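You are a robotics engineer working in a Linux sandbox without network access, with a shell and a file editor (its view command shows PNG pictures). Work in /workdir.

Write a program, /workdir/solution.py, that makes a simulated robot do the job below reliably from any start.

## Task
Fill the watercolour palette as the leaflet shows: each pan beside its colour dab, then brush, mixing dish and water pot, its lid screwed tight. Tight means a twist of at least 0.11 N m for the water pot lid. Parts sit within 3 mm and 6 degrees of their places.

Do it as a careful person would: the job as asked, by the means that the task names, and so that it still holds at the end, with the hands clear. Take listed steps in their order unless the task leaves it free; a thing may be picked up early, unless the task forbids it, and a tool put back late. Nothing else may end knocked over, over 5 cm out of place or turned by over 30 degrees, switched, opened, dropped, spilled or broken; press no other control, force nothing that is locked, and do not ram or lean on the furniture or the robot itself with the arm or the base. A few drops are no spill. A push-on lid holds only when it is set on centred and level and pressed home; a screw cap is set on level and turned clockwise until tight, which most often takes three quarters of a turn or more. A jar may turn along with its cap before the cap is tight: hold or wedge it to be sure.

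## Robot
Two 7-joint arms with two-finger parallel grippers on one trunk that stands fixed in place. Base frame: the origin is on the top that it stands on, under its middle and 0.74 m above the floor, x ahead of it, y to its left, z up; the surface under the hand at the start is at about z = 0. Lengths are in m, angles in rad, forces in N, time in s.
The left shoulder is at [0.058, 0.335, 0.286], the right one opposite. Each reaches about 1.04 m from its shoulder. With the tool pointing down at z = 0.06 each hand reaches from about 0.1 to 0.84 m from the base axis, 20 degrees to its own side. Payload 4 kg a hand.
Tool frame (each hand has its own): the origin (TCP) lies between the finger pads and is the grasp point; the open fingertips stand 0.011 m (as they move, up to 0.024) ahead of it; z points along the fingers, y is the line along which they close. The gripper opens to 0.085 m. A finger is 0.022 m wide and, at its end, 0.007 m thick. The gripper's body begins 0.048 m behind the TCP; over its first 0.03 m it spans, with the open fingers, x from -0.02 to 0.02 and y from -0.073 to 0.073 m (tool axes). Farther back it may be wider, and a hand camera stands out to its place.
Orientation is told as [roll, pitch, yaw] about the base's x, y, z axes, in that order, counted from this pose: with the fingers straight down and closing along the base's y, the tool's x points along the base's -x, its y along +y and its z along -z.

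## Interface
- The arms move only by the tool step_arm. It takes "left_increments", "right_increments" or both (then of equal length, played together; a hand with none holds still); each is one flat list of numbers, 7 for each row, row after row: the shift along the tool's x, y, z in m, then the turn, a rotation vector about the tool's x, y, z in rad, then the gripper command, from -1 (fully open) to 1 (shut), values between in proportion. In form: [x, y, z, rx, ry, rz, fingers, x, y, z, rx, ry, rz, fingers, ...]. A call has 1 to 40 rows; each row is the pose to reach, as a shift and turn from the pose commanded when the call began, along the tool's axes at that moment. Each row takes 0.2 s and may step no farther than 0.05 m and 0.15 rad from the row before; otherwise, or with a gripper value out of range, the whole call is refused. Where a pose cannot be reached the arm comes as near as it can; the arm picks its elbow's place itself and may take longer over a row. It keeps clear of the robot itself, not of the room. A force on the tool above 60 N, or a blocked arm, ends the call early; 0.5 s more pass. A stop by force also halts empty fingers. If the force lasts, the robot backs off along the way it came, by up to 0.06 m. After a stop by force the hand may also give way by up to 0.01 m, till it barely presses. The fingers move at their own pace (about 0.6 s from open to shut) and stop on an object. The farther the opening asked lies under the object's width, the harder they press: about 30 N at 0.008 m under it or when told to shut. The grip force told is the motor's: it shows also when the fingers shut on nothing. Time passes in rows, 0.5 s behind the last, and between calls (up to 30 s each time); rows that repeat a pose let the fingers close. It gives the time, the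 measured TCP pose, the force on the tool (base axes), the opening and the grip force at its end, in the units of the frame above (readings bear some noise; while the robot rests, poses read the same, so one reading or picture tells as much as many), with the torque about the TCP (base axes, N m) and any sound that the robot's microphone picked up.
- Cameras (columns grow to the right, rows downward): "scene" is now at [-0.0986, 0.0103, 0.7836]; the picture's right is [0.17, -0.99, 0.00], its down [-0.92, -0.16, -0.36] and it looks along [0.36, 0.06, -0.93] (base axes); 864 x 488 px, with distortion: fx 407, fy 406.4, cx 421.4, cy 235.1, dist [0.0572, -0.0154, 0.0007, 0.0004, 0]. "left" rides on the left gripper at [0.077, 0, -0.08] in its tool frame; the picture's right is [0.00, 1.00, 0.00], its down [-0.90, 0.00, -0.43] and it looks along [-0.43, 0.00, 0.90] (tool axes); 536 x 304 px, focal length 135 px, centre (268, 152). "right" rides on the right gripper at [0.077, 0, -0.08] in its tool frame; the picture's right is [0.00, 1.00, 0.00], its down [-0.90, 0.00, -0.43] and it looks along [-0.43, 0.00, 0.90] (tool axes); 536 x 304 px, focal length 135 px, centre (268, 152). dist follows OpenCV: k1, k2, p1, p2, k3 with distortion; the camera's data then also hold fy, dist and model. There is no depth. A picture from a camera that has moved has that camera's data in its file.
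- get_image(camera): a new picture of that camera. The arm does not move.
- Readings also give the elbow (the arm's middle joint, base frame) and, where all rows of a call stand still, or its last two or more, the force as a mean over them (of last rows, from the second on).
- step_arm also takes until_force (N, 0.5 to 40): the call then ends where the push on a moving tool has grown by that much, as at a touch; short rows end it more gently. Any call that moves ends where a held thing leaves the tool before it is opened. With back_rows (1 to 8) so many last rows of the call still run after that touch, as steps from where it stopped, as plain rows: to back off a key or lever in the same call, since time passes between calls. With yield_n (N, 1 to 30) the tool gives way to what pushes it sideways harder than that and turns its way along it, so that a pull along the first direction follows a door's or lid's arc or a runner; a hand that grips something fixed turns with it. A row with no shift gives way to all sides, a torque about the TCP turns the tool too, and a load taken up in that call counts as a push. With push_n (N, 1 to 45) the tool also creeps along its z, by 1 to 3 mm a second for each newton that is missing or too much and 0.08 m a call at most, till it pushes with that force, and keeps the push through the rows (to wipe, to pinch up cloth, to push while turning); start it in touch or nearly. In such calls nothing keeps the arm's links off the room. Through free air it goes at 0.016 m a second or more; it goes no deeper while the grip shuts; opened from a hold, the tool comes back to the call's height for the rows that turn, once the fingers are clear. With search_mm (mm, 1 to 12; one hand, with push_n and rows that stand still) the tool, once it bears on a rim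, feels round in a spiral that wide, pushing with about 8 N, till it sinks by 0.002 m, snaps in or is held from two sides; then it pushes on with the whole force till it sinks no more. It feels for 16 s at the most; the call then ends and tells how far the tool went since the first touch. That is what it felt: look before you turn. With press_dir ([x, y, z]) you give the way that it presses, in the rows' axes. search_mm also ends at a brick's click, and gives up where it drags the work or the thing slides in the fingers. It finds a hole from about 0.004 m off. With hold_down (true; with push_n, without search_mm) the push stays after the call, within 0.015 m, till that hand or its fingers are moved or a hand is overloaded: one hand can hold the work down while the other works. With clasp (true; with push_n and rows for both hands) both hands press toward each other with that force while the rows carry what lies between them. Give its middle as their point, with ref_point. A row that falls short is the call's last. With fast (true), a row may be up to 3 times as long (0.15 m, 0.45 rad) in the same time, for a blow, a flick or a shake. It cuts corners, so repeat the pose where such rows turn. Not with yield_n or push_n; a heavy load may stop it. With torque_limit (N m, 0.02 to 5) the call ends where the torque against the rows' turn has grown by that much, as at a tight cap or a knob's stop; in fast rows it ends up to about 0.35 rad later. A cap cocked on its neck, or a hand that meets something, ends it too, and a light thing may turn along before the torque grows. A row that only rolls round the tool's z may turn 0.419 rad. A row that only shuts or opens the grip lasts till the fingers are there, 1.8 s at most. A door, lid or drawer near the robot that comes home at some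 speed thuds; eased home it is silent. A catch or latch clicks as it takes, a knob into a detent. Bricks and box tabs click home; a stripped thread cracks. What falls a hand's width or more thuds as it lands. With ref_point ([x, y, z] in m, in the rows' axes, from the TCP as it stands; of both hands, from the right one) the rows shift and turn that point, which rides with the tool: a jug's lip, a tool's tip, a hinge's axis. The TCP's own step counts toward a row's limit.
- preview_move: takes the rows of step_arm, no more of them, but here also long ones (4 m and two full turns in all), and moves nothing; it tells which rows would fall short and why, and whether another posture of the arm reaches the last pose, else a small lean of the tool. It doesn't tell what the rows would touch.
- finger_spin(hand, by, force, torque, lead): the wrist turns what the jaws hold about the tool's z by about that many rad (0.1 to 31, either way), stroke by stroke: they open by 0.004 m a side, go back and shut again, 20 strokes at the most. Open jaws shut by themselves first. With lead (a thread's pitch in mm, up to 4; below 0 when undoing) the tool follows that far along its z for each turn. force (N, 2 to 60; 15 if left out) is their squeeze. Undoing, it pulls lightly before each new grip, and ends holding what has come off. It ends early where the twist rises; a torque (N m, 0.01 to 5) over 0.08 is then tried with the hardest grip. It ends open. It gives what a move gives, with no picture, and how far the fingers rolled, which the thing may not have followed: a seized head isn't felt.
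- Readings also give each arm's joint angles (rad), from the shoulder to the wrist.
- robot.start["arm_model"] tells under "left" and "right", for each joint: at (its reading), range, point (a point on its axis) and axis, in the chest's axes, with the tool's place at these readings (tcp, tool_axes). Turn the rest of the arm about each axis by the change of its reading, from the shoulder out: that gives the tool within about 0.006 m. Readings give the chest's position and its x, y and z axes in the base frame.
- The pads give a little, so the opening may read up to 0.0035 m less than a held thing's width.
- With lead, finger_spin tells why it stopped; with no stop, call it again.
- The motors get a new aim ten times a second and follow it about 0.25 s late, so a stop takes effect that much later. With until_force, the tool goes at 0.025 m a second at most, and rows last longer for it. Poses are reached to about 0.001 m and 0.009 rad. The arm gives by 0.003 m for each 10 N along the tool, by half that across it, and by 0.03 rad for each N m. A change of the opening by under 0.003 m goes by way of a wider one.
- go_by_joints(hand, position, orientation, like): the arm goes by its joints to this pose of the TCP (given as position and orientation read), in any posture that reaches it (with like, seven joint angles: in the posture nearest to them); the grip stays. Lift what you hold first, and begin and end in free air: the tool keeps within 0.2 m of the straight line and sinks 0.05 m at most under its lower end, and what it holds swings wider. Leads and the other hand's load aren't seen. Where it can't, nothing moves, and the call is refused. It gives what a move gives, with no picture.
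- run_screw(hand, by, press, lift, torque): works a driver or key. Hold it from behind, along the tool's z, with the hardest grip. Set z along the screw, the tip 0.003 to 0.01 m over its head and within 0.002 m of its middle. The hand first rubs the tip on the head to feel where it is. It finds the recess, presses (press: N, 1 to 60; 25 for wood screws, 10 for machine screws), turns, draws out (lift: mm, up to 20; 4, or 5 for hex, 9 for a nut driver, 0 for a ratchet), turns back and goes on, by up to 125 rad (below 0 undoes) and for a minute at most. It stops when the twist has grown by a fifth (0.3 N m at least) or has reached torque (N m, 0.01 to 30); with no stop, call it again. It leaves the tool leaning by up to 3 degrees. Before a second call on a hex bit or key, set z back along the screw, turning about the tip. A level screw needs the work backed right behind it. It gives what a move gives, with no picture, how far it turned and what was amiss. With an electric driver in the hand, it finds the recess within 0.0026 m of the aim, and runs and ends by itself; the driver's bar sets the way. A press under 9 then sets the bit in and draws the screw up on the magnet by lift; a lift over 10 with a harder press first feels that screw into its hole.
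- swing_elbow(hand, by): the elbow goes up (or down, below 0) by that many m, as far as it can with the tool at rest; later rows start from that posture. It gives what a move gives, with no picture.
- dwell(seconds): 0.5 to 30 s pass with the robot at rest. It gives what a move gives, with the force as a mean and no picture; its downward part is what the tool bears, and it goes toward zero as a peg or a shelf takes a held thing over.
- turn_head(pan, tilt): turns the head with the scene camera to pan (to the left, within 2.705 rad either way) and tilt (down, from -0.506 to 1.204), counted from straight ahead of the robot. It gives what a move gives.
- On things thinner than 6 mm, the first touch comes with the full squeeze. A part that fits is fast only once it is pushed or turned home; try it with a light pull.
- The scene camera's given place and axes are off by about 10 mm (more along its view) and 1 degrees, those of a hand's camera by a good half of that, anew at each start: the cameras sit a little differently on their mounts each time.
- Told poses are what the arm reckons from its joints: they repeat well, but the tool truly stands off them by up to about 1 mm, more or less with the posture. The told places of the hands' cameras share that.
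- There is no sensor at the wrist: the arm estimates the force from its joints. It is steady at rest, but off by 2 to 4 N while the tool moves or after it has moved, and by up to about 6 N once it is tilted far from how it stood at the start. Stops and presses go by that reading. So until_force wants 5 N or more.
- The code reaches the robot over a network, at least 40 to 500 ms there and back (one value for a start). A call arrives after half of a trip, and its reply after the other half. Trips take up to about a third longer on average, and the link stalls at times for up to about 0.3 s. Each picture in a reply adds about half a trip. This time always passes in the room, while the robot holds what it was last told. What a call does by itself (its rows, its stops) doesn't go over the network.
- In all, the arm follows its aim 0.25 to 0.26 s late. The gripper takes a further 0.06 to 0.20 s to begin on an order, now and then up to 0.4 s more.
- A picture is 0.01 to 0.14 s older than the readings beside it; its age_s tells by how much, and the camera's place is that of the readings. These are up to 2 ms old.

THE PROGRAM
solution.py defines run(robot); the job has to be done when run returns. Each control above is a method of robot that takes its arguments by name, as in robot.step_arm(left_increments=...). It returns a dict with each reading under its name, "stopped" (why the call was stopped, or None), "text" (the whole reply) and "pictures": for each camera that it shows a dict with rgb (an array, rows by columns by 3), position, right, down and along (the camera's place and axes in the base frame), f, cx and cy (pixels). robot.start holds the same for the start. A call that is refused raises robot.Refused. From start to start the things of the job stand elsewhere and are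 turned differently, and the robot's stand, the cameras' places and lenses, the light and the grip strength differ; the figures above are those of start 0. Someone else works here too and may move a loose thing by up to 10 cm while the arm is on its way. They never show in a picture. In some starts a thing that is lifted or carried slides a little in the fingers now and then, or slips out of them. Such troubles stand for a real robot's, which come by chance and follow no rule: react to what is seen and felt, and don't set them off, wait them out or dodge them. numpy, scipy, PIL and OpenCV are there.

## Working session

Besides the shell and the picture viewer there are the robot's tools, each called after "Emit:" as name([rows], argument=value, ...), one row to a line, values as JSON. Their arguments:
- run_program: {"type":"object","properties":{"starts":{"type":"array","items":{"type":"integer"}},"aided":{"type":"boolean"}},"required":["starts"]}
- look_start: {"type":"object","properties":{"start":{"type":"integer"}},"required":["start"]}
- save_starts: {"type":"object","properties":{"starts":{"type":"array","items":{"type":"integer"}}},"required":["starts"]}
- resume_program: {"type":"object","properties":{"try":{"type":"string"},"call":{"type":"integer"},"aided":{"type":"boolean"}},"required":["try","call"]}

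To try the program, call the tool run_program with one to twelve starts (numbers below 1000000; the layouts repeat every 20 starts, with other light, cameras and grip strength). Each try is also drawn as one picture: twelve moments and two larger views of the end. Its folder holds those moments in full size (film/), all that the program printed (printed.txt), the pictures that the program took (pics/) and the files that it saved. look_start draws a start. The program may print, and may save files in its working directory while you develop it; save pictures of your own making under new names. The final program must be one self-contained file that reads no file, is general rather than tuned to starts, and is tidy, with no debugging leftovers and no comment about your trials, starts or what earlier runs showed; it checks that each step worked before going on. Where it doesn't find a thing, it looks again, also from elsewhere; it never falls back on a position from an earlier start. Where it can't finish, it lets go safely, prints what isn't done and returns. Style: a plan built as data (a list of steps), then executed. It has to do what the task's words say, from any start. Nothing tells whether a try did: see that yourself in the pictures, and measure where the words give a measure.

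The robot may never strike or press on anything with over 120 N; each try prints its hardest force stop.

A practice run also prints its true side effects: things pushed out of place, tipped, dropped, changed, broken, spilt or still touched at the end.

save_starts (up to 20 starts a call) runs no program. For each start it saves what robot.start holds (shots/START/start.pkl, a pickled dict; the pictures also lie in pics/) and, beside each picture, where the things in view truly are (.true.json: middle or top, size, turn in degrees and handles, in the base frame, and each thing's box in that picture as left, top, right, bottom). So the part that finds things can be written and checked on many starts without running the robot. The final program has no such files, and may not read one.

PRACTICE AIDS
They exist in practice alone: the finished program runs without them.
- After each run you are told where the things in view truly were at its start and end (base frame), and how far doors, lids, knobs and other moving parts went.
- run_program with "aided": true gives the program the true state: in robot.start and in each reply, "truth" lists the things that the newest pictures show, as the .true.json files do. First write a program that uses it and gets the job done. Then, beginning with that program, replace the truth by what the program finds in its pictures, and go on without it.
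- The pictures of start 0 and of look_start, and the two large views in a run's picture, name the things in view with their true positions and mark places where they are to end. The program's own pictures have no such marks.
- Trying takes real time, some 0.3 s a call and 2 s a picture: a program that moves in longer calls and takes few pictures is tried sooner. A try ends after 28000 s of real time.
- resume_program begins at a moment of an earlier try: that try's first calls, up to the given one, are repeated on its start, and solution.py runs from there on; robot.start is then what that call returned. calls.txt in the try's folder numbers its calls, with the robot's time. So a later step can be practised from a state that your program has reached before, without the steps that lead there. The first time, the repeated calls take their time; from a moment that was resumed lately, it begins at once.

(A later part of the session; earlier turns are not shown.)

View /tmp/a.png

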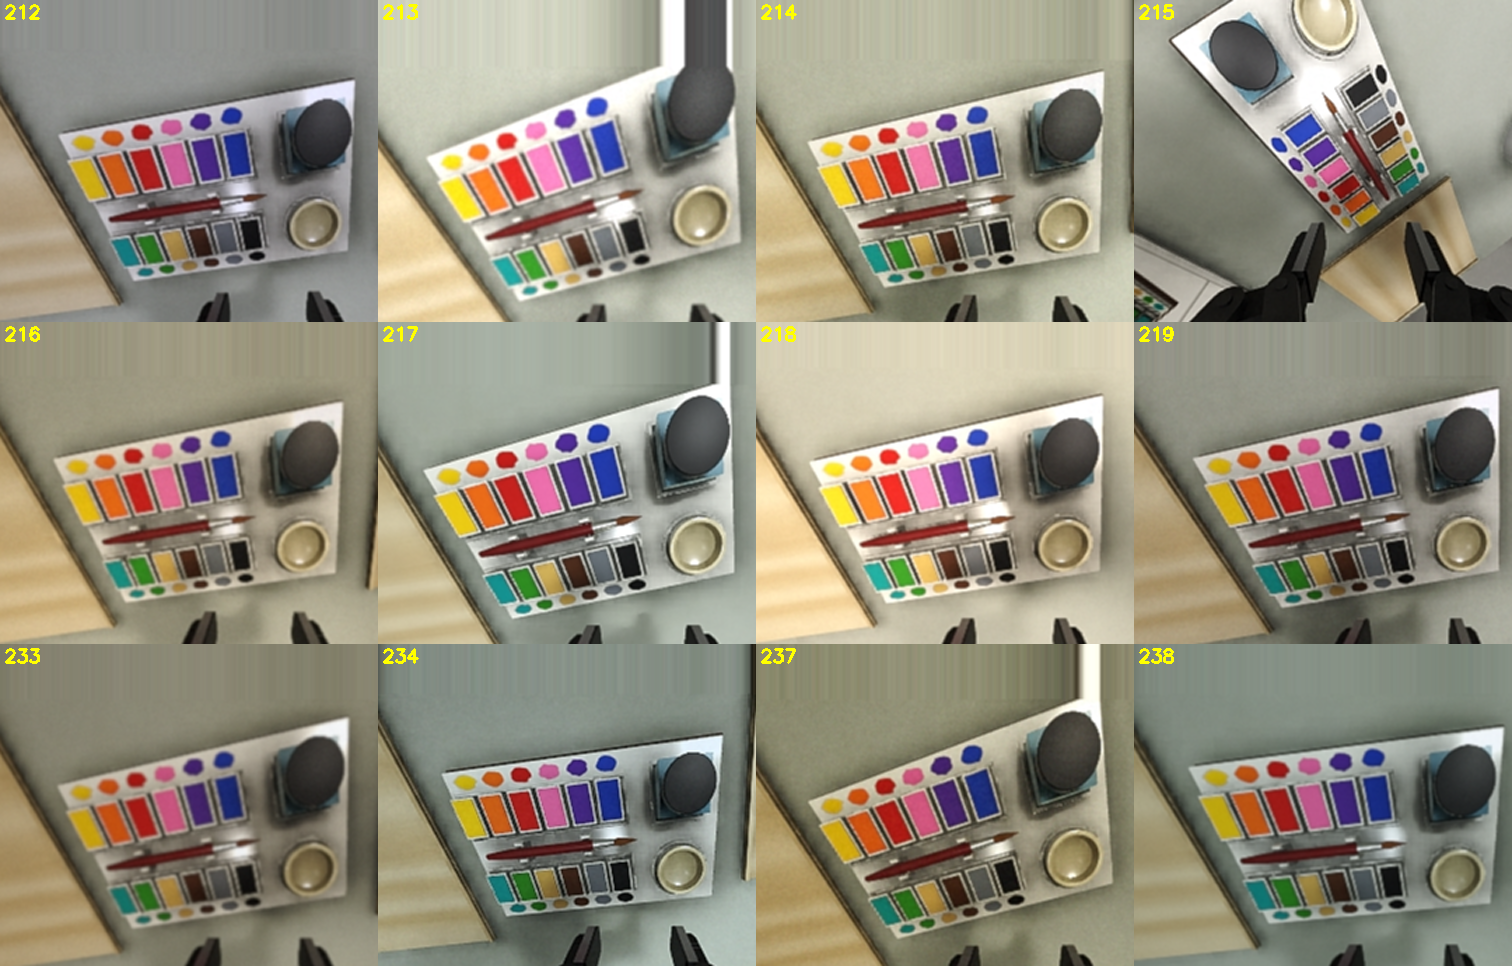

